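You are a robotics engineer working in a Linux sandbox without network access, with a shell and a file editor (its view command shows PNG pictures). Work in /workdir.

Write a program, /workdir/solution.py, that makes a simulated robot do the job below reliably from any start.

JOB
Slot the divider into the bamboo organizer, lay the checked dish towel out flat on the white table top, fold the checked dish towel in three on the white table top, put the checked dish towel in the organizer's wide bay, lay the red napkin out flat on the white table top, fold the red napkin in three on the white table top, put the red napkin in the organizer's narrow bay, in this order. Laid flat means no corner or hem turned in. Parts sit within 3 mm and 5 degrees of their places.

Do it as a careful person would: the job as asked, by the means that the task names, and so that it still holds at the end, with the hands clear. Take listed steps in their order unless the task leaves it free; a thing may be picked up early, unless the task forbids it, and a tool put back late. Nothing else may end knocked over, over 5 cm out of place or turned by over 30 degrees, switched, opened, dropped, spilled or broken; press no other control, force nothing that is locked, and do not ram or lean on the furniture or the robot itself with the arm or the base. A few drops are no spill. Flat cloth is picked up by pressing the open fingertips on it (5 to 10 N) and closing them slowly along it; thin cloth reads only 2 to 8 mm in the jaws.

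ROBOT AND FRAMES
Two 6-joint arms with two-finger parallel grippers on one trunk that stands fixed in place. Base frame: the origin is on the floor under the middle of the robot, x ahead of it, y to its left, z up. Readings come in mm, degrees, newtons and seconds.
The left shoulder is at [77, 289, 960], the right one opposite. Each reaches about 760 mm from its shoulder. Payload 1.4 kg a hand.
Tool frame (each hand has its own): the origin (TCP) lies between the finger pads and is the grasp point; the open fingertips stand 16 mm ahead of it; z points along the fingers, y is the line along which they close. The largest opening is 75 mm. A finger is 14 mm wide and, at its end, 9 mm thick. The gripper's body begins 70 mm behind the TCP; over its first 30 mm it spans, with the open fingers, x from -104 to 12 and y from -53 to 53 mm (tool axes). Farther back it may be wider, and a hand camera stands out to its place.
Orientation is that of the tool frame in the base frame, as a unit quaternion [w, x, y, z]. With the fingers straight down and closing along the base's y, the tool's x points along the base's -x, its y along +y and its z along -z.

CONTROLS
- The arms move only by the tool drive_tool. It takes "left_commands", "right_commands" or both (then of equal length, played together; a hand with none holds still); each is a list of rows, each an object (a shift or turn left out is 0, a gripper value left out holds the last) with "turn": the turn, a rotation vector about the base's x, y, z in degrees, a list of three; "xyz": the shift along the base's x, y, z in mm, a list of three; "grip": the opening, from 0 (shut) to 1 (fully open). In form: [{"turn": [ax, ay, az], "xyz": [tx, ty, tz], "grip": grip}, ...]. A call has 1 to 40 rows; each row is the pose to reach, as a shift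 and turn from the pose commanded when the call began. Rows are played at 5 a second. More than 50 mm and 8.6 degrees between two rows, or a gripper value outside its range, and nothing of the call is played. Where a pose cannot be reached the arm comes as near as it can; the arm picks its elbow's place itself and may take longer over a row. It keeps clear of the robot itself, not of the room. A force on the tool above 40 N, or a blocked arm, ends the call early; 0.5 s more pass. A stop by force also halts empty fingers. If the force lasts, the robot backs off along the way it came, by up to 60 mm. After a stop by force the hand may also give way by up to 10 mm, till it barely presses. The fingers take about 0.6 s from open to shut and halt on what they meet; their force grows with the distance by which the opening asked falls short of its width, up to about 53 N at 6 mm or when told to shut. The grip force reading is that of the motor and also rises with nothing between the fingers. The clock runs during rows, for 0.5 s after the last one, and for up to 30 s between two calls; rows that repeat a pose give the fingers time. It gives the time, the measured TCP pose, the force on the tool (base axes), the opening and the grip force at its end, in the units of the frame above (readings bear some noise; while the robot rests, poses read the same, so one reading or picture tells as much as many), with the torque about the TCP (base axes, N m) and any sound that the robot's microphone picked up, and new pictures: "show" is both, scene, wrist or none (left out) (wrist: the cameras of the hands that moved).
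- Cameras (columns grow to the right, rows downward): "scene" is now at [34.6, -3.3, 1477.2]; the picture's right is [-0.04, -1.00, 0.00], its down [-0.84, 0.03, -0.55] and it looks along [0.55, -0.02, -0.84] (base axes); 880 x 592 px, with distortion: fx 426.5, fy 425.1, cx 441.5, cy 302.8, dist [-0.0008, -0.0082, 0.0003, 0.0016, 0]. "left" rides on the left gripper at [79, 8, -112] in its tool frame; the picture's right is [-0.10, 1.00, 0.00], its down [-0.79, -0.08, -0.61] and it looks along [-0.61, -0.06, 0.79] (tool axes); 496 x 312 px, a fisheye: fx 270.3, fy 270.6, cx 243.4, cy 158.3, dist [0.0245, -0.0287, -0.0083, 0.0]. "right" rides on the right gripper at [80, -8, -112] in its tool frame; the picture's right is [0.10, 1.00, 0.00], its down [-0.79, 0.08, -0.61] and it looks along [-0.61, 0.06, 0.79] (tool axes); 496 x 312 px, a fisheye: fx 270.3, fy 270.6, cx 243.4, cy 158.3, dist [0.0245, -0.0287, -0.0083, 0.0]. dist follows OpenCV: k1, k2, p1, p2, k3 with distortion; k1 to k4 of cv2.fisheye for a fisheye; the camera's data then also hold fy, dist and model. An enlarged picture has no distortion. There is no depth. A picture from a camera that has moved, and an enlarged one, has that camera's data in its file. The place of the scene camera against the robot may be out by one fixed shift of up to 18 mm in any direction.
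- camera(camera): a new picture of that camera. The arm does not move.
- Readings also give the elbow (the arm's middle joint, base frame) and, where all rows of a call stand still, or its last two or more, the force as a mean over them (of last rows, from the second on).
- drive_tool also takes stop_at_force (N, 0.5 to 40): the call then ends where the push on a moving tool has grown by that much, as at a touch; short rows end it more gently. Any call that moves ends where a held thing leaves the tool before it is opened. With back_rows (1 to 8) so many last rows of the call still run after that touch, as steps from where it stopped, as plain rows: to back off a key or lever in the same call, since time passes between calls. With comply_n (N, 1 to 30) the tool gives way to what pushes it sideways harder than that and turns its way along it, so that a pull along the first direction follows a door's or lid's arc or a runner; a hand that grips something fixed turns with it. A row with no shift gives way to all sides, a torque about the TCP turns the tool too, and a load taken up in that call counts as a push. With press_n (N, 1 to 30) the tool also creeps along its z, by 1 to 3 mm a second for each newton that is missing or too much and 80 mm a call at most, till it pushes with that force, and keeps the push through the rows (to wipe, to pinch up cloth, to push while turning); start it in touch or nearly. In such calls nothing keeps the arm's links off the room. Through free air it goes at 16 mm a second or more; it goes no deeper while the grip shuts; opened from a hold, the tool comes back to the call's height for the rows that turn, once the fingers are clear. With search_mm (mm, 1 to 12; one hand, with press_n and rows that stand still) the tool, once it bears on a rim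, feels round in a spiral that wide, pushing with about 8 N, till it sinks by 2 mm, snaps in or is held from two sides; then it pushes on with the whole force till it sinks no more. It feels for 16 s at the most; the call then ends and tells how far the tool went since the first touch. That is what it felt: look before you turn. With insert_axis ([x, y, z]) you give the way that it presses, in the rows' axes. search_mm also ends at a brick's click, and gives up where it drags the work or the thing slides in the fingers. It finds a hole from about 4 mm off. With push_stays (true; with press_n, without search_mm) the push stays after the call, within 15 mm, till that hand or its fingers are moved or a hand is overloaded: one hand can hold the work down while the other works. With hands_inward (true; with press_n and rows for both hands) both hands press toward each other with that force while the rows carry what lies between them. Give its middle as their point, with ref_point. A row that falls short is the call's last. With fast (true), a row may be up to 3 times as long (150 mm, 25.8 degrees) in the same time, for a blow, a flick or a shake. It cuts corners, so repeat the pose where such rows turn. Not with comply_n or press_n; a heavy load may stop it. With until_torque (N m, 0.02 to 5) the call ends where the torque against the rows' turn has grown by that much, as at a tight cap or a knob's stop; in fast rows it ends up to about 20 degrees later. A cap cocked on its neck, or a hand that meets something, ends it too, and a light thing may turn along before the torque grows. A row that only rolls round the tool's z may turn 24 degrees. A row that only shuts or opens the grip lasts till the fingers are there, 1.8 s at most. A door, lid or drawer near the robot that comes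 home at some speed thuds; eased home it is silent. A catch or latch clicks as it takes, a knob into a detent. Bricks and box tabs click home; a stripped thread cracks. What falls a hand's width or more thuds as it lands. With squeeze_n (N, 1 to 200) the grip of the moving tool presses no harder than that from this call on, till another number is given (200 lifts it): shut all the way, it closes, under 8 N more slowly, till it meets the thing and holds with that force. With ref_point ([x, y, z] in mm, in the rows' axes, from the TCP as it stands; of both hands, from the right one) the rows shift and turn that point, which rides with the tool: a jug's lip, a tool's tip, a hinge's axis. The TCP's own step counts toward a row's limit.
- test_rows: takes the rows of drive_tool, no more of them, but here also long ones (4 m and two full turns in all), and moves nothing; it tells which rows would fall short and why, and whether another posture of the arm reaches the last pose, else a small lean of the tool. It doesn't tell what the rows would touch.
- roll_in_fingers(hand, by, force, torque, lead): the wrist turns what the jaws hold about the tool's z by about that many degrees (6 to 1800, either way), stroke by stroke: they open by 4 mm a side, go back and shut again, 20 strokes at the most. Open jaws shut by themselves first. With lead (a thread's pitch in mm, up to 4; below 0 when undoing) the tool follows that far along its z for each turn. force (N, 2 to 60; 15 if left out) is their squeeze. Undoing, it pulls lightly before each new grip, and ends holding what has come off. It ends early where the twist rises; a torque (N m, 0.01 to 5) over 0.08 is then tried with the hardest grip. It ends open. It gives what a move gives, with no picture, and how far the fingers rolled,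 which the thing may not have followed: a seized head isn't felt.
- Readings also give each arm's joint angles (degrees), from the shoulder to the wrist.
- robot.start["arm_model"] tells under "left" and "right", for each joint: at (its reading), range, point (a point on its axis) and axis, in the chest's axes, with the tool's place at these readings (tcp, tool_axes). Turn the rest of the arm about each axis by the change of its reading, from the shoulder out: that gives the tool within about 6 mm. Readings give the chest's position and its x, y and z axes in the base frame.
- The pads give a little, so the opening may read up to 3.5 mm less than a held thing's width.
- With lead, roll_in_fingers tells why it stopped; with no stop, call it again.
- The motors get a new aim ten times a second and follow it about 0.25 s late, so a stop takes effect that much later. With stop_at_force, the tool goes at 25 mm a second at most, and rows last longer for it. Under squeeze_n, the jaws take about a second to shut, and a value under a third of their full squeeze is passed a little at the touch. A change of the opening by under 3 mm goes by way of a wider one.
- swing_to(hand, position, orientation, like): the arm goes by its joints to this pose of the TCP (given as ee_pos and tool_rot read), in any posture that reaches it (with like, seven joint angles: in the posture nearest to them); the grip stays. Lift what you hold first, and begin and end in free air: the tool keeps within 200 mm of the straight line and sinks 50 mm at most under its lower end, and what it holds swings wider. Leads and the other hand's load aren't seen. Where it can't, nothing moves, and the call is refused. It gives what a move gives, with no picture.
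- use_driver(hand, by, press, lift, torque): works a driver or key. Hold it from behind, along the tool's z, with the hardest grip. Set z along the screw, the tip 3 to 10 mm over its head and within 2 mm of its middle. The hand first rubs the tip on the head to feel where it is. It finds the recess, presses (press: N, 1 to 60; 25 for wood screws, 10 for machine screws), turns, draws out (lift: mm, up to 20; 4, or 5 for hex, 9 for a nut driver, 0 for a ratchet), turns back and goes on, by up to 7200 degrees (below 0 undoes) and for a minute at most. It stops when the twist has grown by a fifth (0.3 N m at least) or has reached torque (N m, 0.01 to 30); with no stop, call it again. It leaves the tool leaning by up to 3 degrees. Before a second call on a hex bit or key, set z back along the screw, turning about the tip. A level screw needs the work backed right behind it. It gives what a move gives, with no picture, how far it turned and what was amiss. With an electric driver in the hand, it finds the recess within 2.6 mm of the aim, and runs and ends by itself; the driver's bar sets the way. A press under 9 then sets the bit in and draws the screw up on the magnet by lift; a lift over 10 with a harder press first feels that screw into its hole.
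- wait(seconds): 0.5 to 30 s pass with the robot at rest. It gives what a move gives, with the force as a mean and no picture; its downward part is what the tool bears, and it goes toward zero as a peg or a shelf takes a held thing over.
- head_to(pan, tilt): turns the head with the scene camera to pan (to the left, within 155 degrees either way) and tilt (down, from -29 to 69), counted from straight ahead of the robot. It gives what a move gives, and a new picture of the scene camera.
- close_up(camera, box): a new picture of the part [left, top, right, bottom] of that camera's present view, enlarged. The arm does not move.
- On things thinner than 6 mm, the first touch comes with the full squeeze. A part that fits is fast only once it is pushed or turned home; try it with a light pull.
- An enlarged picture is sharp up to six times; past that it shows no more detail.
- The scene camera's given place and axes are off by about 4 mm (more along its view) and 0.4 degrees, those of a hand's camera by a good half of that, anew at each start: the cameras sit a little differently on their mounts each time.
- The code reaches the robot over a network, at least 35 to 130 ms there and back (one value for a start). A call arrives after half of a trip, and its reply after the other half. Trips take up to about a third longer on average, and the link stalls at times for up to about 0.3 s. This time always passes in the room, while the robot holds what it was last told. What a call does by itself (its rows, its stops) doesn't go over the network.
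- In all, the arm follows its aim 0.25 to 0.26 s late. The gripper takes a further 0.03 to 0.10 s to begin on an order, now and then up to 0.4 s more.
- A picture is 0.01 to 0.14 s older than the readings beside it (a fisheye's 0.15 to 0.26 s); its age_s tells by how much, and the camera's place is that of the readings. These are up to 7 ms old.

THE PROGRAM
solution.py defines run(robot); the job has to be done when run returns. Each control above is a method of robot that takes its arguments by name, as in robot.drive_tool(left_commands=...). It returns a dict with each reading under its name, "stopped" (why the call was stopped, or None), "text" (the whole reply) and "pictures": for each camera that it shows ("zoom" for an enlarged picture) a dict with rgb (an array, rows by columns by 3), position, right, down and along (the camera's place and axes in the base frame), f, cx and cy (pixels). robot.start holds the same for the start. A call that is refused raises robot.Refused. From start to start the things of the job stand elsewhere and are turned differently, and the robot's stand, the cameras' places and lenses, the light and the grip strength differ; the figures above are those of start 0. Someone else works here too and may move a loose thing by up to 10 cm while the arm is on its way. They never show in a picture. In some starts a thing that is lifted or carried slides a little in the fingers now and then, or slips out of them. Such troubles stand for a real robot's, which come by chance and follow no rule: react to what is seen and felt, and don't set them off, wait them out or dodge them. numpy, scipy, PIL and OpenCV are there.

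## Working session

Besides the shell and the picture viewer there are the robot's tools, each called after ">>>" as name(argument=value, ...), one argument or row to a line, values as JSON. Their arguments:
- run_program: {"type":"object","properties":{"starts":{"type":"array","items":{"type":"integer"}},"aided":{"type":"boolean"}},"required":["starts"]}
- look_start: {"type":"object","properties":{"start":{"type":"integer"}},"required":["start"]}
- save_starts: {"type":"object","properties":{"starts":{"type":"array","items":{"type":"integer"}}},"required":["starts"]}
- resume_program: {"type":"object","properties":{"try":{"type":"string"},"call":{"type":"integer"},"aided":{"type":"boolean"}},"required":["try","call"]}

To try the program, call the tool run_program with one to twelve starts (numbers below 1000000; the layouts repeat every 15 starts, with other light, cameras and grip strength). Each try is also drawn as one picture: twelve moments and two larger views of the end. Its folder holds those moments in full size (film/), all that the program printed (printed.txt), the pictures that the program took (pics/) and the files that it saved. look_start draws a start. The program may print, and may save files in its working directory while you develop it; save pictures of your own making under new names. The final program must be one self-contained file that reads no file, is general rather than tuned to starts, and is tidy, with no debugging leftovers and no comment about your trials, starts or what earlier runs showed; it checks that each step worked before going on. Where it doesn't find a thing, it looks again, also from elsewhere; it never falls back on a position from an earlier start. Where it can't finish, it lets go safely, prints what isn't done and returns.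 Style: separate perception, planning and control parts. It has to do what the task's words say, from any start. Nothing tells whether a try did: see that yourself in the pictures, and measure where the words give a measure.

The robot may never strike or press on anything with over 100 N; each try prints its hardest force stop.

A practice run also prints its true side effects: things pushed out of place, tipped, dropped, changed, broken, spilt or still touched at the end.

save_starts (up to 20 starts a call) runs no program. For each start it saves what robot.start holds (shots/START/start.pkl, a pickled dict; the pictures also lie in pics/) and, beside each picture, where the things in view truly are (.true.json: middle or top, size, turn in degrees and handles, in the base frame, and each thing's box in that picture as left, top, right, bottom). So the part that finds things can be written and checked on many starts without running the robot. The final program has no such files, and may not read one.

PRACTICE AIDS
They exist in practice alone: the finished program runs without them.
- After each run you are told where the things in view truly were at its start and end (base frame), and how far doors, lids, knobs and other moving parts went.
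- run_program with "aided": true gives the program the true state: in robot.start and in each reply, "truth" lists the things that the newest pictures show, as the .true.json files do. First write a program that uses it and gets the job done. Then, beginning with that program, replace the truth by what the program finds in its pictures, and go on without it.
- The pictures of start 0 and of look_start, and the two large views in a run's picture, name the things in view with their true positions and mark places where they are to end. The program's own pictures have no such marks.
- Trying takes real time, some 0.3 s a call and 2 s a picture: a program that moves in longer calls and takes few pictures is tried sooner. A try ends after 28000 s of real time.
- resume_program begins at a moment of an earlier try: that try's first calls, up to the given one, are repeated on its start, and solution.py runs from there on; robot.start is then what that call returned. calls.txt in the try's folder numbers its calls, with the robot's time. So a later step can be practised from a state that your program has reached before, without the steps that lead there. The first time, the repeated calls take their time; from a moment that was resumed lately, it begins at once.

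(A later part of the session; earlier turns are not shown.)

```bash
cd /workdir; cat src/b_see.py
```

```text
# ---------------------------------------------------------------------------------------------
# The things of the job
# ---------------------------------------------------------------------------------------------

ORGANIZER_SIZE = np.array([314.0, 298.0, 45.0])
ORGANIZER_WALL, ORGANIZER_FLOOR, SLOT_OFFSET = 7.0, 5.0, 23.0
RIM = ORGANIZER_SIZE[2] - ORGANIZER_FLOOR
DIVIDER_SIZE = np.array([298.0, 8.0, 52.0])
REST_SIZE = np.array([140.0, 44.0, 22.0])
REST_FLOOR = 6.0
TABLE_HEIGHT, TABLE_FACE = 740.0, 18.5
HAND_SIGHT_BIAS = 1.2
PLEAT_DEPTH = 23.0


@dataclass(frozen=True)
class Cloth:
    """`crease` is how far from a short hem the upper crease of the fold runs."""
    name: str
    length: float
    width: float
    crease: float
    checked: bool
    wide_bay: bool


TOWEL = Cloth("checked dish towel", 382.0, 262.0, 135.0, True, True)
NAPKIN = Cloth("red napkin", 243.0, 243.0, 81.0, False, False)


@dataclass
class Box:
    centre: np.ndarray
    rot: np.ndarray
    size: np.ndarray

    SIGNS = np.array([[i, j, k] for i in (-1, 1) for j in (-1, 1) for k in (-1, 1)])
    EDGES = np.array([(a, b) for a, b in combinations(range(8), 2) if a ^ b in (1, 2, 4)])

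    @classmethod
    def standing(cls, xy, foot, yaw, size):
        return cls(at_height(xy, foot + size[2] / 2), turn(UP, yaw), size)

    @property
    def yaw(self):
        return bearing(self.rot[:, 0])

    @property
    def foot(self):
        return self.centre[2] - self.size[2] / 2

    def point(self, local):
        return self.centre + np.asarray(local, float) @ self.rot.T

    def moved(self, shift, pitch=0.0, yaw=0.0):
        """The box shifted along its own axes and turned about them."""
        return Box(self.point(shift), self.rot @ turn([0, 1, 0], pitch) @ turn(UP, yaw), self.size)

    def offset(self, other):
        """Where another box's middle lies along this box's axes."""
        return (other.centre - self.centre) @ self.rot

    def corners(self):
        return self.point(self.SIGNS * self.size / 2)

    def distance(self, points):
        return norm(np.maximum(np.abs((points - self.centre) @ self.rot) - self.size / 2, 0))

    def outside(self, origin, rays):
        """The angle (radians) by which each ray from the origin passes outside the box's silhouette."""
        corners = unit(self.corners() - origin)
        planes = unit(np.cross(corners[self.EDGES[:, 0]], corners[self.EDGES[:, 1]]))
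        sides = planes @ corners.T
        planes = np.vstack([planes[sides.max(1) < 1e-7], -planes[sides.min(1) > -1e-7]])
        return (rays @ planes.T).max(1)


# ---------------------------------------------------------------------------------------------
# Perception
# ---------------------------------------------------------------------------------------------

class Picture:
    """A camera's picture with its optics, and its colours measured against the white table."""

    def __init__(self, data):
        self.origin = np.array(data["position"], float)
        self.axes = np.array([data["right"], data["down"], data["along"]], float)
        self.focal = data["f"]
        self.matrix = np.array([[data["f"], 0, data["cx"]], [0, data.get("fy", data["f"]), data["cy"]], [0, 0, 1.0]])
        self.distortion = np.array(data.get("dist", np.zeros(5)), float)
        self.lens = cv2.fisheye if data.get("model") == "fisheye" else cv2
        self.rgb = cv2.GaussianBlur(np.asarray(data["rgb"], np.float32), (0, 0), 0.8)
        logs = np.log(self.rgb + 4)
        blue = logs[..., 2][self.rgb.max(2) < 250]
        low, high = np.percentile(blue, [85, 97])
        logs -= np.median(logs[(logs[..., 2] >= low) & (logs[..., 2] <= high)], axis=0)
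        self.warm, self.red, self.light = logs[..., 0] - logs[..., 2], logs[..., 0] - logs[..., 1], logs.mean(2)

    def remount(self, read, true, slip):
        """Put a hand's camera where it is with the hand at `true` rather than at `read`, and slipped on its mount."""
        change = true.rot @ read.rot.T
        self.origin = true.tip + change @ (self.origin - read.tip) + true.rot @ slip
        self.axes = self.axes @ change.T
        return self

    def project(self, points):
        local = ((np.reshape(points, (-1, 3)) - self.origin) @ self.axes.T)
        local[:, 2] = np.maximum(local[:, 2], 1e-3)
        pixels = self.lens.projectPoints(local[:, None], np.zeros(3), np.zeros(3), self.matrix, self.distortion)[0]
        return pixels.reshape(np.shape(points)[:-1] + (2,))

    def rays(self, pixels):
        flat = self.lens.undistortPoints(np.array(pixels, float).reshape(-1, 1, 2), self.matrix, self.distortion)[:, 0]
        return unit(np.c_[flat, np.ones(len(flat))] @ self.axes)

    @staticmethod
    def sample(layer, pixels):
        return ndimage.map_coordinates(layer, [pixels[..., 1], pixels[..., 0]], order=1, cval=np.nan)

    def wood(self):
        return (self.warm > 0.45) & (self.red < 0.62 * self.warm) & (self.light > -1.9)


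class TopView:
    """A picture redrawn as seen from above on a level plane: rows run along x, columns along y."""

    def __init__(self, picture, low, high, level, step=1.0):
        self.low, self.step = np.floor(np.asarray(low, float)[:2]), step
        xs, ys = (np.arange(self.low[i], high[i], step) for i in (0, 1))
        self.points = np.dstack(np.meshgrid(xs, ys, indexing="ij") + (np.full((len(xs), len(ys)), level),))
        pixels = picture.project(self.points)
        layers = [picture.sample(layer, pixels) for layer in (picture.warm, picture.red, picture.light)]
        self.seen = np.isfinite(layers[0])
        self.warm, self.red, self.light = (np.nan_to_num(layer).astype(np.float32) for layer in layers)
        self.wood = (self.warm > 0.45) & (self.red < 0.62 * self.warm) & (self.light > -1.9)

    def disc(self, radius):
        size = 2 * int(round(radius / self.step)) + 1
        return cv2.getStructuringElement(cv2.MORPH_ELLIPSE, (size, size))

    def morph(self, mask, operation, radius):
        pad = int(radius / self.step) + 2
        done = cv2.morphologyEx(np.pad(mask, pad).astype(np.uint8), operation, self.disc(radius))
        return done[pad:-pad, pad:-pad] > 0

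    def outlines(self, mask, least_area):
        """Counter-clockwise outlines of the mask's patches, the largest first."""
        found = cv2.findContours(mask.astype(np.uint8), cv2.RETR_EXTERNAL, cv2.CHAIN_APPROX_NONE)[0]
        lines = [self.low + self.step * contour[:, 0, ::-1] for contour in found]
        lines = [line if area(line) > 0 else line[::-1] for line in lines if abs(area(line)) >= least_area]
        return sorted(lines, key=area, reverse=True)

    def dye(self, cloth):
        """From 0 to 1, how strongly each cell shows the cloth's colour."""
        return np.clip(-self.warm / 0.6 if cloth.checked else (self.red - 0.55 * np.clip(self.warm, 0, 0.9)) / 0.5, 0, 1)

    def cloth_mask(self, cloth):
        dye = self.dye(cloth)
        if not cloth.checked:
            return self.morph(self.morph(dye > 0.5, cv2.MORPH_CLOSE, 4 + self.step), cv2.MORPH_OPEN, 1)
        blue = self.morph((dye > 0.75) & (self.light < -0.5), cv2.MORPH_OPEN, 1)
        hem_line = cv2.morphologyEx(self.light + self.warm, cv2.MORPH_BLACKHAT, self.disc(2)) > 0.2
        hem_line &= ~self.morph(self.morph(self.warm > 0.35, cv2.MORPH_OPEN, 2), cv2.MORPH_DILATE, 9)
        tinged = (hem_line | ((dye > 0.22) & (self.light < -0.2))) & self.morph(blue, cv2.MORPH_DILATE, 23)
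        return self.morph(self.morph(tinged, cv2.MORPH_CLOSE, 13), cv2.MORPH_OPEN, 1)


def area(line):
    return 0.5 * np.sum(line[:, 0] * np.roll(line[:, 1], -1) - line[:, 1] * np.roll(line[:, 0], -1))


def least_rectangle(points):
    """Centre, side lengths (the longer first) and bearing of the longer side."""
    centre, sides, angle = cv2.minAreaRect(np.asarray(points, np.float32))
    return np.array(centre), np.sort(sides)[::-1], wrap(angle + (0 if sides[0] >= sides[1] else 90), 180)


def robust_fit(misses, guess, spread, scales, start=None):
    """The values near `guess` that make most of `misses(values)` small."""
    guess = np.asarray(guess, float)
    values = guess if start is None else start
    for scale in scales:
        def cost(trial):
            miss = misses(trial) / scale
            return np.r_[0.5 * np.sign(miss) * np.sqrt(np.log1p(miss ** 2)), (trial - guess) / spread]
        values = optimize.least_squares(cost, values, x_scale=spread, xtol=1e-4, ftol=1e-4, max_nfev=30).x
    return values


def wood_patches(view, eye, least_radius, apart_from=None):
    """Centre, sides and bearing of each wooden patch that lies wholly in the view, the largest first."""
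    wood = ndimage.binary_fill_holes(view.wood)
    if apart_from:
        wood &= apart_from.outside(eye, unit(view.points.reshape(-1, 3) - eye)).reshape(wood.shape) > 0.006
    lines = view.outlines(view.morph(wood, cv2.MORPH_OPEN, least_radius), 3000)
    patches = [least_rectangle(line) for line in lines if line[:, 1].max() < view.points[0, -1, 1] - view.step]
    return [(centre - 0.03 * (centre - eye[:2]), sides, yaw) for centre, sides, yaw in patches]


def wood_edge_rays(picture):
    """Rays through the edges where wood stands against the white table."""
    wood = picture.wood()
    found = cv2.findContours(wood.astype(np.uint8), cv2.RETR_LIST, cv2.CHAIN_APPROX_NONE)[0]
    cells = np.vstack([np.zeros((1, 2), int)] + [contour[::3, 0] for contour in found if len(contour) > 30])
    slope = np.gradient(cv2.GaussianBlur(wood.astype(np.float32), (0, 0), 2.5))
    outward = -unit(np.c_[slope[1][cells[:, 1], cells[:, 0]], slope[0][cells[:, 1], cells[:, 0]]])
    steps = np.linspace(-4, 4, 17)
    across = cells[:, None] + outward[:, None] * steps[:, None]
    blue, warm, light = (picture.sample(layer, across) for layer in (picture.rgb[..., 2], picture.warm, picture.light))
    clear = np.isfinite(blue).all(1) & (np.abs(warm[:, -1]) < 0.3) & (light[:, -1] > -1.0) & (blue[:, -1] > 1.5 * blue[:, 0])
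    clear[0] = False
    rise = np.clip(np.diff(blue[clear]), 0, None) ** 3
    offset = rise @ (steps[1:] + steps[:-1]) / 2 / rise.sum(1)
    return picture.rays(cells[clear] + outward[clear] * offset[:, None]) if clear.any() else np.zeros((0, 3))


def shade_edge_rays(picture, box):
    """Rays through the edges within wood that run like the box's silhouette, with the lighter side inward."""
    down, right = (ndimage.gaussian_filter(picture.light, 1.2, order=order) for order in ((1, 0), (0, 1)))
    edges = cv2.Canny(*((1000 * slope).astype(np.int16) for slope in (right, down)), 7, 12, L2gradient=True)
    rows, columns = np.nonzero((edges > 0) & ndimage.binary_erosion(picture.wood(), iterations=3))
    cells, lighter = np.c_[columns, rows][::3], unit(np.c_[right[rows, columns], down[rows, columns]])[::3]
    if not len(cells):
        return np.zeros((0, 3))
    rays = picture.rays(cells)
    inward = box.outside(picture.origin, rays) - box.outside(picture.origin, picture.rays(cells + lighter))
    return rays[inward * picture.focal > 0.75]


def fit_boxes(picture, boxes_for, guess, spread, gate, against_wood=False):
    """Fit boxes to the wood's outline; gives the values and the length of outline (mm) that agrees.

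    Only edges within `gate` mm of the first guess's silhouette count.
    """
    rays = wood_edge_rays(picture)
    if against_wood:
        rays = np.vstack([rays, shade_edge_rays(picture, boxes_for(guess)[0])])
    distance = norm(boxes_for(guess)[0].centre - picture.origin)

    def misses(values):
        return distance * np.min([box.outside(picture.origin, rays) for box in boxes_for(values)], axis=0)

    rays = rays[np.abs(misses(guess)) < gate]
    if len(rays) < 20:
        return np.asarray(guess, float), 0.0
    values = robust_fit(misses, guess, np.asarray(spread, float), (gate / 3, 2.0, 0.7))
    return values, np.sum(np.abs(misses(values)) < 1.5) * 3 * distance / picture.focal


def front_edge(view):
    """The x of the table's front edge, which the camera sees with the board's face below it."""
    profile = np.median(view.light[:, np.abs(view.points[0, :, 1]) < 300], axis=1)
    last_dark = np.nonzero(profile[:int(200 / view.step)] < -0.45)[0]
    if not len(last_dark):
        raise Setback("the table's front edge is not in view")
    return view.points[last_dark[-1], 0, 0] + TABLE_FACE


def slot_side(picture, organizer):
    """1 or -1: to which side of the organizer's middle the slot's ribs stand on its far wall."""
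    def ribbing(side):
        across, height = np.meshgrid(side * SLOT_OFFSET + np.arange(-16.0, 16.0), np.arange(-8.0, 16.0, 2))
        wall = np.full(across.shape, ORGANIZER_SIZE[0] / 2 - ORGANIZER_WALL - 5)
        light = picture.sample(picture.light, picture.project(organizer.point(np.dstack([wall, across, height]))))
        return np.nanmean(np.abs(np.diff(np.nanmean(light, axis=0))))
    return max((1, -1), key=ribbing)


def divider_in_rest(values, level):
    """The divider and its rest for their place, their yaw and how far the rest is off the divider's middle."""
    x, y, yaw, slid = values
    return [Box.standing([x, y], level + REST_FLOOR, yaw, DIVIDER_SIZE),
            Box.standing([x, y] + heading(yaw) * slid, level, yaw, REST_SIZE)]


def fit_divider(picture, guess, gate):
    """The upright divider near a guess, also against wood; gives its box and the length of outline that agrees."""
    def boxes_for(values):
        return [guess.moved(values[:3], *values[3:])]

    values, agreeing = fit_boxes(picture, boxes_for, np.zeros(5), [8, 1.0, 0.2, 0.1, 0.4], gate, against_wood=True)
    return boxes_for(values)[0], agreeing


def standing_places(picture, organizer):
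    """Where the divider may stand askew in the organizer, judged by the long, straight edges within it."""
    top = organizer.foot + ORGANIZER_FLOOR + DIVIDER_SIZE[2]
    view = TopView(picture, organizer.centre - 150, organizer.centre + 150, top)
    slopes = (ndimage.gaussian_filter(view.light, 1.0, order=order) for order in ((0, 1), (1, 0)))
    edges = cv2.Canny(*((1000 * slope).astype(np.int16) for slope in slopes), 10, 20, L2gradient=True)
    lines = cv2.HoughLinesP(edges, 1, np.pi / 360, 100, minLineLength=180, maxLineGap=25)
    ends = [] if lines is None else view.low + lines.reshape(-1, 2, 2)[..., ::-1]
    places = [Box.standing((a + b) / 2, top - DIVIDER_SIZE[2], wrap(bearing(b - a), 180), DIVIDER_SIZE) for a, b in ends]
    return [place.moved([place.offset(organizer)[0], aside, 0]) for place, aside in product(places, (-4, 4))
            if abs(wrap(place.yaw - organizer.yaw, 90)) > 3]


def fit_held_divider(hand_picture, scene_picture, guess, organizer):
    """Where the divider hangs over the organizer: the hand's camera tells how far aside and askew, the scene camera how far ahead."""
    def seen_from_hand(values):
        rot = Rotation.from_rotvec(values[3:], degrees=True).as_matrix()
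        return [Box(guess.centre + values[:3] + rot @ (organizer.centre - guess.centre), rot @ organizer.rot, organizer.size), guess]

    values, agreeing = fit_boxes(hand_picture, seen_from_hand, np.zeros(6), [3, 3, 6, 1, 1, 1], 15)
    if agreeing > 200:
        guess = guess.moved([0, -values[:3] @ guess.rot[:, 1] - HAND_SIGHT_BIAS, 0], yaw=-values[5])
    values, _ = fit_boxes(scene_picture, lambda v: [guess.moved([v[0], v[1], 0], yaw=v[2]), organizer], np.zeros(3), [8, 0.3, 0.25], 25)
    divider = guess.moved([values[0], values[1], 0], yaw=values[2])
    rays = wood_edge_rays(scene_picture)
    own = rays[organizer.outside(scene_picture.origin, rays) > 0.003]
    log('held', agreeing, values, np.sum(np.abs(divider.outside(scene_picture.origin, own)) < 0.0015), len(own))  # dev
    if np.sum(np.abs(divider.outside(scene_picture.origin, own)) < 0.0025) < 20:
        raise Setback("the divider is not seen in the hand")
    return divider


def camera_slip(picture, pose):
    """How far (tool axes) a hand's camera sits from its given place, judged by where it sees the shut fingertips."""
    steps = np.arange(-12.0, 12.01, 0.25)

    def brightening(start, way):
        points = pose.tip + (np.array(start, float) + steps[:, None] * way) @ pose.rot.T
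        return np.gradient(ndimage.gaussian_filter1d(picture.sample(picture.light, picture.project(points)), 2))

    slopes = [brightening([7, 0, back], [0, 1, 0]) for back in (-6, -9, -12)]
    aside = np.median([steps[np.argmin(slope)] + steps[np.argmax(slope)] for slope in slopes]) / 2
    slip = -np.array([0, aside, steps[np.argmax(brightening([7, aside, 0], UP))]])
    sight = unit((pose.tip - picture.origin) @ pose.rot)
    return slip - (slip @ sight) * sight


def fit_arm_errors(errors, views, organizer):
    """Set an arm's error model from (read pose, picture) views of the organizer."""
    sights = []
    for pose, picture in views:
        rays = wood_edge_rays(picture)
        near = np.abs(organizer.outside(picture.origin, rays)) < 0.2
        sights.append((pose, errors.effects(pose), (picture.origin - pose.tip) @ pose.rot, rays[near] @ pose.rot))

    def misses(values):
        angles = []
        for pose, effects, origin, rays in sights:
            true = displaced(pose, effects @ values)
            angles.append(organizer.outside(true.tip + true.rot @ origin, rays @ true.rot.T))
        return np.degrees(np.concatenate(angles))

    def agreement(values, scale):
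        return np.sum(np.exp(-(misses(values) / scale) ** 2))

    ideal = np.zeros(len(errors.SPREAD))
    twists = [np.r_[0, 0, 0, wrist, np.zeros(6)] for wrist in product(np.arange(-7.5, 8.0, 2.5), repeat=3)]
    fits = [robust_fit(misses, ideal, errors.SPREAD, (1.5, 0.6, 0.3), start)
            for start in [ideal] + sorted(twists, key=lambda values: -agreement(values, 1.5))[:4]]
    values = max(fits, key=lambda fit: agreement(fit, 0.4))
    if agreement(values, 0.4) < 250:
        raise Setback(f"the {errors.hand} hand's camera does not see enough of the organizer")
    errors.values = values


@dataclass
class Corner:
    point: np.ndarray
    outward: np.ndarray
    flaw: float


def resampled(line):
    """A closed outline, lightly smoothed, with a point every mm."""
    line = ndimage.gaussian_filter1d(line.astype(float), 1.0, axis=0, mode="wrap")
    run = np.r_[0, np.cumsum(norm(np.roll(line, -1, 0) - line))]
    marks = np.arange(0, run[-1], 1.0)
    return np.c_[tuple(np.interp(marks, run, np.r_[line[:, i], line[0, i]]) for i in (0, 1))]


def find_corners(line, reach=30):
    """Places where two straight stretches of the outline meet at about a right angle."""
    before, after = unit(np.roll(line, 20, 0) - line), unit(np.roll(line, -20, 0) - line)
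    convex = after[:, 0] * before[:, 1] - after[:, 1] * before[:, 0] > 0
    bend = np.where(convex, 180 - np.degrees(np.arccos(np.clip(np.sum(before * after, 1), -1, 1))), 0)
    corners = []
    for i in np.nonzero((bend > 45) & (bend == ndimage.maximum_filter1d(bend, 31, mode="wrap")))[0]:
        middles, edges, wobble = [], [], 0.0
        for way in (-1, 1):
            stretch = line[(i + way * np.arange(5, reach)) % len(line)]
            middles.append(stretch.mean(0))
            along = np.linalg.svd(stretch - middles[-1], full_matrices=False)[2][0]
            edges.append(along * np.sign(along @ (stretch[-1] - stretch[0])))
            wobble += np.std((stretch - middles[-1]) @ leftward(along))
        angle = np.degrees(np.arccos(np.clip(edges[0] @ edges[1], -1, 1)))
        if not 40 < angle < 135:
            continue
        point = middles[0] + edges[0] * np.linalg.solve(np.c_[edges[0], -edges[1]], middles[1] - middles[0])[0]
        blunt = norm(line - point).min()
        flaw = abs(angle - 90) / 12 + wobble / 1.2 + max(blunt - 2, 0) / 2.5
        corners.append(Corner(point if blunt < 5 else line[i], -unit(edges[0] + edges[1]), flaw))
    return corners


@dataclass
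class Sheet:
    """A rectangle on the table: `depth` long away from the robot (`ahead`), `span` long to the left (`across`)."""
    centre: np.ndarray
    yaw: float
    depth: float
    span: float

    SIGNS = ((-1, -1), (1, -1), (1, 1), (-1, 1))

    @classmethod
    def along(cls, line):
        """The rectangle that an outline follows for the most part."""
        centre, _, yaw = least_rectangle(line)
        yaw = wrap(yaw, 90)
        for _ in range(3):
            axes = np.array([heading(yaw), heading(yaw + 90)])
            local = (line - centre) @ axes.T
            half = np.percentile(np.abs(local), 90, axis=0)
            offsets, slopes, weights = np.zeros((2, 2)), [], []
            for axis, (end, sign) in product((0, 1), enumerate((-1, 1))):
                side = local[(sign * local[:, axis] > 0) & (np.abs(local[:, 1 - axis]) < 0.75 * half[1 - axis])]
                slope, offsets[axis, end] = np.polyfit(side[:, 1 - axis], side[:, axis], 1) if len(side) > 9 else (0, 0)
                slopes.append(slope if axis else -slope)
                weights.append(half[1 - axis] ** 2)
            centre = centre + offsets.mean(1) @ axes
            yaw += np.degrees(np.average(slopes, weights=weights))
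        return cls(centre, yaw, *(offsets[:, 1] - offsets[:, 0]))

    @property
    def ahead(self):
        return heading(self.yaw)

    @property
    def across(self):
        return heading(self.yaw + 90)

    def point(self, ahead, across):
        return self.centre + ahead * self.ahead + across * self.across

    def corners(self):
        return np.array([self.point(ahead * self.depth / 2, across * self.span / 2) for ahead, across in self.SIGNS])

    def beyond(self, points):
        """How far each point lies outside the rectangle; negative inside."""
        local = (points - self.centre) @ np.c_[self.ahead, self.across]
        return (np.abs(local) - [self.depth / 2, self.span / 2]).max(-1)


def signed_depth(line, point):
    """How far inside a closed line a point lies; negative outside."""
    return cv2.pointPolygonTest(np.asarray(line, np.float32), tuple(map(float, point[:2])), True)


class Sighting:
    """A cloth as the scene camera sees it."""

    def __init__(self, cloth, view, line):
        self.cloth, self.view = cloth, view
        self.line = resampled(line)
        self.cover = area(self.line) / (cloth.length * cloth.width)
        self.middle = self.line.mean(0)
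        self.sheet = Sheet.along(self.line)
        self.corners = find_corners(self.line)

    def depth(self, point):
        return signed_depth(self.line, point)

    def inset(self, point, inward, depth):
        """The place on the line through `point` that lies this deep inside the outline."""
        places = point + np.arange(-25.0, 45.0)[:, None] * inward
        return next((place for place in places if self.depth(place) >= depth), point + depth * inward)

    def corner_toward(self, way):
        """The corner that best stands for the cloth's own corner in this direction; else the outline's tip there."""
        tip = self.line[np.argmax(self.line @ way)]
        choice = [corner for corner in self.corners if corner.outward @ way > 0.35] + [Corner(tip, way, 5.0)]
        return max(choice, key=lambda corner: corner.point @ way + 40 * corner.outward @ way - 25 * corner.flaw)

    def turned(self):
        """By how much a fairly spread cloth is turned from lying with its long hems across."""
        sheet = self.sheet
        lengthwise = self.cloth.length > self.cloth.width and sheet.depth > sheet.span + 40
        return (sheet.yaw - lengthwise * np.copysign(90, sheet.yaw)) * (self.cover > 0.5)

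    def own_corners(self):
        """The cloth's four corners, in the sheet's order; None where one is missing or blunt."""
        sharp = [corner.point for corner in self.corners if corner.flaw < 3.5]
        found = [min(sharp, key=lambda point: norm(point - place), default=np.zeros(2)) for place in self.sheet.corners()]
        return np.array(found) if norm(found - self.sheet.corners()).max() < 25 else None

    def slack(self):
        """By how many mm the cloth falls short of lying flat: a hump, a pleat or a turned hem shortens it."""
        corners = self.own_corners()
        if corners is None:
            return np.inf
        sizes = np.array([self.cloth.width, self.cloth.length])
        short = np.r_[np.tile(sizes, 2) - norm(np.roll(corners, -1, 0) - corners), sizes - [self.sheet.depth, self.sheet.span]]
        return max(short.max(), max(abs(signed_depth(corners, point)) for point in self.line[::3]) - 2)

    def fold_error(self):
        """By how many mm the outline differs from that of the cloth folded in three."""
        strip = Sheet(self.sheet.centre, self.sheet.yaw, self.cloth.width + 4, self.cloth.length / 3 + 2)
        return max(abs(self.sheet.span - strip.span), abs(self.sheet.depth - strip.depth), strip.beyond(self.line).max())


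def misplacement(sighting, bay):
    """The shift that takes a strip off the walls of its bay, which the camera sees over the near one; None if it lies well."""
    local = (sighting.line - bay.centre) @ np.c_[bay.ahead, bay.across]
    (near, right), (far, left) = np.percentile(local, [2, 98], axis=0)
    half, shift = sighting.cloth.width / 2, np.zeros(2)
    if far > bay.depth / 2 + 4 and near > 26 - bay.depth / 2:
        shift[0] = 20 - bay.depth / 2 - near
    elif near < 20 - bay.depth / 2 and far < 2 * half - bay.depth / 2 - 6:
        shift[0] = half - far
    if left > bay.span / 2 + 4 or right < -bay.span / 2 - 16:
        shift[1] = -(left + right) / 2
    log('in bay', near + bay.depth / 2, bay.depth / 2 - far, bay.span / 2 - left, right + bay.span / 2, shift)  # dev
    return shift[0] * bay.ahead + shift[1] * bay.across if shift.any() else None


def hidden_by_fingers(points, origin, pose, opening):
    """Which points the hand's own fingers hide from its camera."""
    eye, local = (origin - pose.tip) @ pose.rot, (points - pose.tip) @ pose.rot
    share = (eye[0] - 4) / np.maximum(eye[0] - local[..., 0], 1e-3)
    crossing = eye + (local - eye) * share[..., None]
    height, aside = -crossing[..., 2], np.abs(crossing[..., 1])
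    return (height > 55) | ((height > -4) & (aside < opening / 2 + 9 + 0.6 * height))


def match_views(sighting, picture, pose, opening, level, reach=18):
    """By how much the hand's camera sees the cloth round the fingertips shifted, and how well it matches."""
    spot, half = pose.tip[:2], 60 if sighting.cloth.checked else 100
    close = TopView(picture, np.floor(spot) - half, np.floor(spot) + half + 0.5, level)
    foreign = close.morph(close.wood | ((close.light < -1.1) & (close.dye(sighting.cloth) < 0.3)), cv2.MORPH_DILATE, 3)
    usable = close.seen & ~foreign & ~hidden_by_fingers(close.points, picture.origin, pose, opening)
    weight = (usable * np.exp(-norm(close.points[..., :2] - spot) ** 2 / (half ** 2 / 2))).astype(np.float32)
    weight /= max(weight.sum(), 1e-6)
    patch = cv2.GaussianBlur(close.dye(sighting.cloth), (0, 0), 1.5)
    patch -= np.sum(weight * patch)
    first = np.round(close.low - sighting.view.low).astype(int) - reach
    size = 2 * (half + reach) + 1
    known = cv2.warpAffine(cv2.GaussianBlur(sighting.view.dye(sighting.cloth), (0, 0), 1.5),
                           np.array([[1.0, 0, -first[1]], [0, 1.0, -first[0]]]), (size, size))
    mean, square, joint = (cv2.matchTemplate(a, b, cv2.TM_CCORR)
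                             for a, b in ((known, weight), (known ** 2, weight), (known, weight * patch)))
    likeness = joint / np.sqrt((square - mean ** 2 + 1e-3) * (np.sum(weight * patch ** 2) + 1e-3))
    shifts = reach - np.dstack(np.mgrid[:2 * reach + 1, :2 * reach + 1])
    best = np.unravel_index(np.argmax(likeness - 0.06 * (norm(shifts) / reach) ** 2), likeness.shape)
    return shifts[best].astype(float), float(likeness[best])


def pleat_flaws(sighting, picture, spot, level):
    """What a hand's camera sees amiss beside its pinch at one end of the crease, in mm.

    Gives how much more than one plain pleat the flap to the left has lost, and how far the hem bulges.
    """
    cloth, outward = sighting.cloth, np.sign(spot[0] - sighting.sheet.centre[0])
    view = TopView(picture, spot - [60, 125], spot + [60, cloth.crease + 15], level + 1)
    beyond, across = outward * (view.points[:, :1, 0] - spot[0]), view.points[0, :, 1] - spot[1]
    mask = view.cloth_mask(cloth)
    covered = across[(mask & (np.abs(beyond + 15) < 18)).mean(0) > 0.08]
    flap, hem = covered.max(initial=0), np.where(mask, beyond, -60).max(0)
    sides = [(across > low) & (across < high) for low, high in ((16, np.clip(flap - 18, 26, 90)), (-100, -16))]
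    bulge = max(np.ptp(hem[side] - np.polyval(np.polyfit(across[side], hem[side], 1), across[side])) for side in sides)
    return cloth.crease - PLEAT_DEPTH - flap, bulge
```

```bash
cd /workdir; cat dev/lg.sh dev/mk.sh dev/fin.sh dev/y19.py dev/y2.py; ls; ls tries 2>/dev/null | tail -30; W=150 dev/lg.sh 066 'flaws|pinched|SETBACK|etback' 4123 4131 | head -70
```

```text
#!/bin/bash
# lg.sh run regex [starts]
r=$1; x=$2; shift 2; cd /workdir/runs
for d in ${@:-$(ls -d ${r}_start* | sed 's/.*start//' | sort -n)}; do echo "== $d"; grep -v '^\s' ${r}_start$d/log.txt | grep -E "$x" | sed 's/(\[ *485 -322 *762\]), 0, 0, (\[740 785\])/O/; s/(\[/[/g; s/\])/]/g; s/  */ /g' | cut -c1-${W:-175}; done
#!/bin/bash
# solution.py = src parts + the given dev files
cd /workdir; cat src/[a-z]_*.py > solution.py; for f in "$@"; do cat dev/$f >> solution.py; done; python3 -m py_compile solution.py && date
#!/bin/bash
# final build: the sources without the dev lines
cd /workdir; cat src/[a-z]_*.py | grep -v '# dev$' > solution.py; python3 -m py_compile solution.py && (python3 -m pyflakes solution.py 2>/dev/null; grep -n 'log(\|D\[\|snap(\|keep(\|truth' solution.py; wc -l solution.py; date)
_run=run
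_put=put_away
def put_away(S,cloth,done):
    _put(S,cloth,done); corners(S,cloth,S.bay(cloth),'B')
@guarded
def run(robot):
    D['more']=10*(START%2)
    _run(robot)
_run=run
@guarded
def run(robot):
    _run(robot)
__pycache__
dev
pics
runs
shots
solution.py
src
src_old1
start0
== 4123
[150 t=206] pinched {'left': 3.0, 'right': 2.3}
[153 t=208] flaws [ 2.2 2.9 -0.8 4.5]
[347 t=493] pinched {'left': 2.0, 'right': 2.4}
[350 t=495] flaws [ 4.2 36.9 -4.1 1.6]
[353 t=500] SETBACK bunches
[419 t=601] pinched {'left': 1.9, 'right': 2.3}
[422 t=603] flaws [ 7. 15.9 -4. 3.5]
[425 t=608] SETBACK bunches
[481 t=704] pinched {'left': 2.3, 'right': 1.8}
[484 t=705] flaws [ 6.6 16.1 -2.9 2. ]
[487 t=716] SETBACK bunches
[538 t=795] pinched {'left': 2.5, 'right': 2.3}
[541 t=797] flaws [ 6.5 20.7 -0.4 1.8]
[544 t=802] SETBACK bunches
[609 t=909] pinched {'left': 2.0, 'right': 2.5}
[612 t=911] flaws [ 6.5 3.9 -2.1 2.4]
== 4131
[148 t=201] pinched {'left': 3.0, 'right': 2.9}
[151 t=202] flaws [-6.1 3.9 -3.3 7.7]
[320 t=459] pinched {'left': 2.9, 'right': 2.0}
[323 t=461] flaws [-2.5 2. -9. 17.6]
[326 t=472] SETBACK bunches
[364 t=529] pinched {'left': 1.6, 'right': 2.1}
[367 t=530] flaws [-1.7 2.2 -4.3 2. ]
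```

```bash
cd /workdir; cat dev/dbg.py; cat dev/ed.py
```

```text
# ---- dev hooks
import os,time,pickle,traceback
from PIL import Image
np.set_printoptions(precision=1,suppress=True,linewidth=220)
START=int(re.search(r'start(\d+)',os.getcwd()).group(1)) if re.search(r'start(\d+)',os.getcwd()) else 0
D=dict(n=0,t=0,t0=time.time(),k=0,truth={},off=np.zeros(3))
def log(*a):
    with open('log.txt','a') as f: print(f"[{D['n']} t={D['t']:.0f}]",*[round(float(x),2) if isinstance(x,(float,np.floating)) else str(x).replace("array","").replace("np.float64","") for x in a],file=f)
_call=Arms.call
def call(self,control,**a):
    r=_call(self,control,**a); D['n']+=1; D['t']=self.state['time']; D['arms']=self
    for t in r.get('truth',[]) or []: D['truth'][t['name']]=t
    if control=='drive_tool':
        for l in r['text'].split('\n'):
            if not any(k in l for k in ('time:','_ee_pos','_tool_rot','wrist_force','ft_torque','_opening','finger_force','joint angles','_elbow','chest','head pan','mean force','joints allow','stops so far','truth','picture','as was asked')): log('   !',l[:170],*([self.force('right'),self.pose('right').tip] if 'force on' in l else []))
    return r
Arms.call=call
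_si=Setback.__init__
def _init(self,*a): Exception.__init__(self,*a); log('SETBACK',*a)
Setback.__init__=_init
def truth(name):
    for k,t in D['truth'].items():
        if name in k: return t
def save(tag,im):
    D['k']+=1; Image.fromarray(np.ascontiguousarray(im)).save(f"d{D['k']:03d}_{D['n']}_{tag}.jpg",quality=88)
def top_rgb(pic,v):
    px=pic.project(v.points).astype(np.float32); return cv2.remap(pic.rgb,px[...,0],px[...,1],cv2.INTER_LINEAR).astype(np.uint8)[::-1,::-1].copy()
def draw(pic,s,marks=()):
    v=s.view; im=top_rgb(pic,v); H,W=im.shape[:2]; P=lambda p:(int(round(W-1-(p[1]-v.low[1]))),int(round(H-1-(p[0]-v.low[0]))))
    for p in s.line[::4]: cv2.circle(im,P(p),0,(0,255,0),-1)
    for c in s.corners:
        cv2.circle(im,P(c.point),3,(255,0,255),1); cv2.putText(im,f'{c.flaw:.1f}',P(c.point+c.outward*14+[0,10]),0,0.4,(255,0,0),1)
    return im
def over(pic,boxes,tag):
    im=pic.rgb.astype(np.uint8).copy()
    for b in boxes:
        c=b.corners()
        for i,j in Box.EDGES:
            for p in pic.project(np.linspace(c[i],c[j],2+int(norm(c[i]-c[j])/6))): cv2.circle(im,(int(round(p[0])),int(round(p[1]))),0,(0,255,0),-1)
    save(tag,im)
_find=Station.find_cloth
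def find_cloth(self,cloth,*a):
    s=_find(self,cloth,*a); save('look'+cloth.name[0],draw(self.picture,s)); t=truth(cloth.name); h=s.sheet; o=D['off'][:2]
    log('look',cloth.name[:3],'cover',s.cover,'c',h.centre-o,np.array([h.depth,h.span]),'yaw',h.yaw,'slack',s.slack(),'fold',s.fold_error(),'| true',*([np.array(t['corners']).astype(int).tolist(),t['top_z']] if t else [])); return s
Station.find_cloth=find_cloth
_survey=Station.survey
def survey(self):
    _survey(self); t=truth('bamboo org'); D['off']=self.organizer.centre-(t['centre'] if t else [485,-322,762])-[0,0,0.5]; log('survey',D['off'],self.slot,self.front-D['off'][0])
Station.survey=survey
_fd=fit_divider
def fit_divider(picture,guess,gate):
    b,ag=_fd(picture,guess,gate); over(picture,[b],'div'); t=truth('divider') or {}
    log('divider fit',(b.centre-guess.centre),ag,'meas',b.centre-D['off'],b.yaw,np.degrees(b.rot[2,0]),'true',t.get('centre'),t.get('yaw'),t.get('foot_top_z')); return b,ag
def tlog(S,tag):
    if not D['truth']: log(tag,S.arms.force('right'),S.arms.opening('right')); return zoom(S,tag,(320,-480),(680,-160))
    S.overview(); log(tag,*[(np.array(t['centre'],int),int(t['yaw']),t['tilt'],np.array(t['foot_top_z'],int)) for t in (truth('divider'),truth('slotted') if tag[:4] in 'open clos lift' else truth('bamboo org')) if t],S.arms.force('right'),S.arms.opening('right'))
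def snap(arms,hand,tag):
    save(tag+hand[0],arms.call('camera',camera=hand)['pictures'][hand]['rgb'][:230,40:450][::-1,::-1])
def zoom(S,tag,lo=(300,-150),hi=(620,280)):
    S.overview(); save(tag,S.close_up([[x+D['off'][0],y+D['off'][1],S.level] for x in (lo[0],hi[0]) for y in (lo[1],hi[1])]).rgb.astype(np.uint8)[::2,::2])
def guarded(f):
    def run(robot):
        try: f(robot)
        except Exception: log(traceback.format_exc()[-900:]); print('EXC')
        log('end real',time.time()-D['t0'])
    return run
def keep(S,name='state'):
    pickle.dump(dict(n=D['n'],off=D['off'],plain={k:getattr(S,k) for k in('gaze','level','front','slot','camera_shift')},boxes={k:vars(getattr(S,k)) for k in('organizer','rest') if getattr(S,k)},err={h:vars(e) for h,e in S.arms.errors.items()}),open(name+'.pkl','wb')); log('keep',name)
def restore(robot,f):
    S=Station(robot); d=pickle.load(open(f,'rb')); vars(S).update(d['plain']); vars(S).update({k:Box(**v) for k,v in d['boxes'].items()}); D['off']=d['off']
    for h,e in d['err'].items(): vars(S.arms.errors[h]).update(e)
    return S
def variant():
    import fcntl
    with open('/workdir/dev/queue.txt','r+') as f:
        fcntl.flock(f,fcntl.LOCK_EX); L=f.read().strip().split('\n'); f.seek(0); f.truncate(); f.write('\n'.join(L[1:]))
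    log(L[0]); return eval('dict('+L[0]+')')
def side_view(A,tag):
    save(tag,A.call('close_up',camera='scene',box=[290,190,590,490])['pictures']['zoom']['rgb'][::2,::2]); snap(A,'right',tag)
def corners(S,cloth,sheet,tag):
    if not D['truth']: return
    S.overview(); t=truth(cloth.name); A=S.arms
    loc=lambda p:[int(round(v)) for v in ((p[:2]-sheet.centre)@sheet.ahead,(p[:2]-sheet.centre)@sheet.across-sheet.span/6,p[2]-S.level)]
    c=[loc(np.array(q)+D['off']) for q in t['corners']]
    if tag=='F': D['order']=[min(range(4),key=lambda i:norm(np.array(c[i][:2])-q)) for q in ((-130,100),(130,100),(-130,-200),(130,-200))]
    log('C',cloth.name[0],tag,json.dumps(dict(c=[c[i] for i in D['order']],tips=[loc(A.pose(h).tip) for h in SIDE],open=[A.opening(h) for h in SIDE],top=t['top_z']-740,
        tq=[A.state[h+'_ft_torque'] for h in SIDE],f=[list(A.force(h)) for h in SIDE],roll=[round(float(np.degrees(np.arcsin(A.pose(h).rot[2,1]))),1) for h in SIDE])))
import json
_td=Arms.touch_down
def touch_down(self,hands,press):
    z={h:self.pose(h).tip[2] for h in hands}; n=D['n']; _td(self,hands,press)
    if D['n']<70: log('touch',{h:(round(z[h]-D['off'][2]-740,1),round(self.pose(h).tip[2]-D['off'][2]-740,1),self.force(h)) for h in hands},D['n']-n)
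Arms.touch_down=touch_down
def sub(p,a,b):
    p='/workdir/src/'+p; s=open(p).read(); assert s.count(a)==1,(p,a,s.count(a)); open(p,'w').write(s.replace(a,b))
def cut(p,start,end,b):
    p='/workdir/src/'+p; s=open(p).read(); i=s.index(start); j=s.index(end,i) if end else len(s); open(p,'w').write(s[:i]+b+s[j:])
```

```bash
cd /workdir; ls runs/066_start4123 | grep -E '_(34|41|42|48|53|54|60|61)[0-9]_' | head -40; cat dev/sh.py
```

```text
d043_346_Pl.jpg
d044_347_Pr.jpg
d050_418_Pl.jpg
d051_419_Pr.jpg
d052_429_lookr.jpg
d056_480_Pl.jpg
d057_481_Pr.jpg
d062_537_Pl.jpg
d063_538_Pr.jpg
d064_547_lookr.jpg
d069_608_Pl.jpg
d070_609_Pr.jpg
d071_617_eBl.jpg
d072_618_eBr.jpg
import sys,glob,os,re
from PIL import Image, ImageDraw
# sh.py run regex cols cellw cellh [starts]  -> one row group per start
run,rx,cols,w,h=sys.argv[1],sys.argv[2],*map(int,sys.argv[3:6]); starts=sys.argv[6:]
dirs=[f'/workdir/runs/{run}_start{s}' for s in starts] or sorted(glob.glob(f'/workdir/runs/{run}_start*'),key=lambda d:int(d.split('start')[1]))
cells=[]
for d in dirs:
    fs=[f for f in sorted(glob.glob(d+'/d*.jpg')) if re.search(rx,os.path.basename(f))]
    a,b=(os.environ.get('R','0:999').split(':')); fs=fs[int(a):int(b) if b else None]
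    cells+=fs+([None]*(-len(fs)%cols) if not os.environ.get('PACK') else [])
S=Image.new('RGB',(cols*w,h*((len(cells)+cols-1)//cols))); D=ImageDraw.Draw(S)
for k,f in enumerate(cells):
    if not f: continue
    im=Image.open(f); s=min(w/im.width,h/im.height); S.paste(im.resize((int(im.width*s),int(im.height*s)),Image.LANCZOS),(k%cols*w,k//cols*h))
    t=f.split('start')[1].split('/')[0]+' '+os.path.basename(f)[5:-4]; D.rectangle([k%cols*w,k//cols*h,k%cols*w+6*len(t),k//cols*h+11],fill=0); D.text((k%cols*w+1,k//cols*h),t,fill=(0,255,0))
S.save('/workdir/dev/s.png'); print(S.size)
```

```bash
cd /workdir; R=2:99 PACK=1 python3 dev/sh.py 066 '_P[lr]' 4 410 230 4123 4131; W=170 dev/lg.sh 066 'fold \{|look red' 4123 | cut -c1-150| tail -32
```

```text
(1640, 920)
[275 t=382] look red cover 0.74 c [485.7 136.8] [182.9 238.7] yaw -3.59 slack 60.09 fold 155.72 | true [[383, 30, 743], [572, 8, 741], [586, 245, 741]
[291 t=405] look red cover 0.96 c [418.1 122.9] [235.6 239.8] yaw -8.72 slack 9.33 fold 156.8 | true [[280, 25, 741], [522, -13, 741], [555, 218, 741]
[303 t=426] look red cover 0.98 c [443.5 138.1] [238.8 241.2] yaw -7.2 slack 4.73 fold 158.19 | true [[309, 36, 741], [550, 2, 741], [579, 241, 741], 
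[315 t=447] look red cover 0.98 c [447.7 139.6] [239.4 241.4] yaw -5.04 slack 3.76 fold 158.39 | true [[316, 32, 741], [560, 8, 741], [579, 247, 741],
[331 t=469] look red cover 0.98 c [446.2 135.1] [240.1 241.4] yaw -2.5 slack 5.49 fold 158.42 | true [[320, 21, 741], [564, 10, 741], [574, 247, 741],
[331 t=469] fold {'left': ([557.5, 169.4], -3, (26.0)), 'right': ([345. , 180.2], -3, (38.0))}
[356 t=505] look red cover 0.96 c [447.1 138.1] [239. 238.2] yaw -7.24 slack 17.32 fold 155.24 | true [[315, 40, 741], [553, 1, 741], [581, 240, 741],
[359 t=505] look red cover 0.97 c [450.1 139.4] [240.6 239.8] yaw -7.24 slack 15.94 fold 156.77 | true [[315, 40, 741], [553, 1, 741], [581, 240, 741]
[375 t=534] look red cover 0.99 c [454.3 129.5] [242. 242.] yaw -3.3 slack 9.63 fold 158.97 | true [[324, 18, 741], [569, 0, 741], [578, 239, 741], [3
[387 t=555] look red cover 0.99 c [447.7 141.4] [242.9 240.5] yaw -2.69 slack 11.14 fold 157.49 | true [[319, 31, 741], [563, 12, 741], [574, 254, 741
[403 t=577] look red cover 0.99 c [445.9 136.4] [242.8 242.3] yaw -0.71 slack 4.69 fold 159.3 | true [[329, 257, 741], [322, 20, 741], [567, 12, 741],
[403 t=577] fold {'left': ([555.9, 173.2], -1, (26.0)), 'right': ([343.2, 176.1], -1, (38.0))}
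[429 t=616] look red cover 0.92 c [452.2 144.9] [239.4 228. ] yaw -5.31 slack 40.23 fold 145.0 | true [[319, 59, 741], [561, 13, 741], [580, 250, 741]
[432 t=616] look red cover 0.93 c [455.1 146.2] [241.1 229.5] yaw -5.31 slack 38.66 fold 146.54 | true [[319, 59, 741], [561, 13, 741], [580, 250, 741
[447 t=639] look red cover 1.01 c [452.6 136.1] [242.9 244.9] yaw -2.66 slack 8.43 fold 161.88 | true [[323, 24, 741], [569, 7, 741], [578, 252, 741],
[464 t=662] look red cover 1.01 c [449.8 133.8] [243.9 245.1] yaw -1.42 slack 5.31 fold 162.09 | true [[331, 255, 741], [323, 18, 741], [569, 8, 741],
[464 t=662] fold {'left': ([563. , 171.2], -1, (26.0)), 'right': ([348.1, 173.3], -1, (38.0))}
[491 t=726] look red cover 0.95 c [455.2 133.3] [240.8 233. ] yaw -2.44 slack 27.39 fold 149.98 | true [[327, 31, 741], [572, 8, 741], [580, 247, 741]
[494 t=726] look red cover 0.96 c [458.1 134.4] [242.4 234.6] yaw -2.43 slack 26.21 fold 151.63 | true [[327, 31, 741], [572, 8, 741], [580, 247, 741]
[506 t=749] look red cover 1.01 c [452.3 136. ] [245.2 243.4] yaw -0.56 slack 7.18 fold 160.42 | true [[333, 253, 741], [331, 18, 741], [575, 11, 741]
[522 t=771] look red cover 1.01 c [450.7 136.4] [245.2 244.7] yaw -0.25 slack 3.83 fold 161.69 | true [[331, 256, 741], [330, 16, 741], [575, 12, 741]
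[522 t=771] fold {'left': ([563.5, 174.3], 0, (26.0)), 'right': ([345.9, 174.2], 0, (32.0))}
[547 t=807] look red cover 0.96 c [454.8 136.9] [239.7 236.3] yaw -3.54 slack 16.9 fold 153.35 | true [[328, 34, 741], [572, 8, 741], [579, 248, 741],
[550 t=807] look red cover 0.97 c [457.6 137.9] [241.4 238. ] yaw -3.59 slack 15.38 fold 155.01 | true [[328, 34, 741], [572, 8, 741], [579, 248, 741]
[565 t=832] look red cover 0.99 c [451.5 128.8] [244.2 239.7] yaw 2.59 slack 8.58 fold 156.69 | true [[325, 242, 741], [337, 4, 741], [581, 15, 741], 
[581 t=860] look red cover 1.0 c [453.3 134.8] [243.7 242.1] yaw 0.54 slack 8.94 fold 159.08 | true [[330, 251, 741], [333, 17, 741], [578, 13, 741], 
[593 t=877] look red cover 1.0 c [451.4 134.5] [244.1 243.2] yaw 0.48 slack 2.68 fold 160.19 | true [[329, 254, 741], [331, 14, 741], [577, 13, 741], 
[593 t=877] fold {'left': ([561.7, 174.5], 0, (26.0)), 'right': ([345.9, 173. ], 0, (32.0))}
[660 t=968] look red cover 0.34 c [453.8 105. ] [240.8 82.2] yaw 6.84 slack inf fold 13.23 | true [[331, 132, 742], [339, 57, 761], [580, 64, 747], [5
[677 t=998] look red cover 0.25 c [428.8 105.1] [164.6 86.9] yaw 0.49 slack 163.68 fold 82.44 | true [[296, 148, 772], [292, 71, 779], [510, 50, 744],
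[695 t=1026] look red cover 0.33 c [ 496.9 -416.2] [244.9 79.3] yaw 2.55 slack 175.4 fold 3.7 | true [[371, -363, 746], [378, -463, 746], [618, -441, 
[697 t=1026] look red cover 0.33 c [ 495.1 -414.3] [243.9 79.4] yaw 2.61 slack 175.3 fold 3.88 | true [[371, -363, 746], [378, -463, 746], [618, -441,
```

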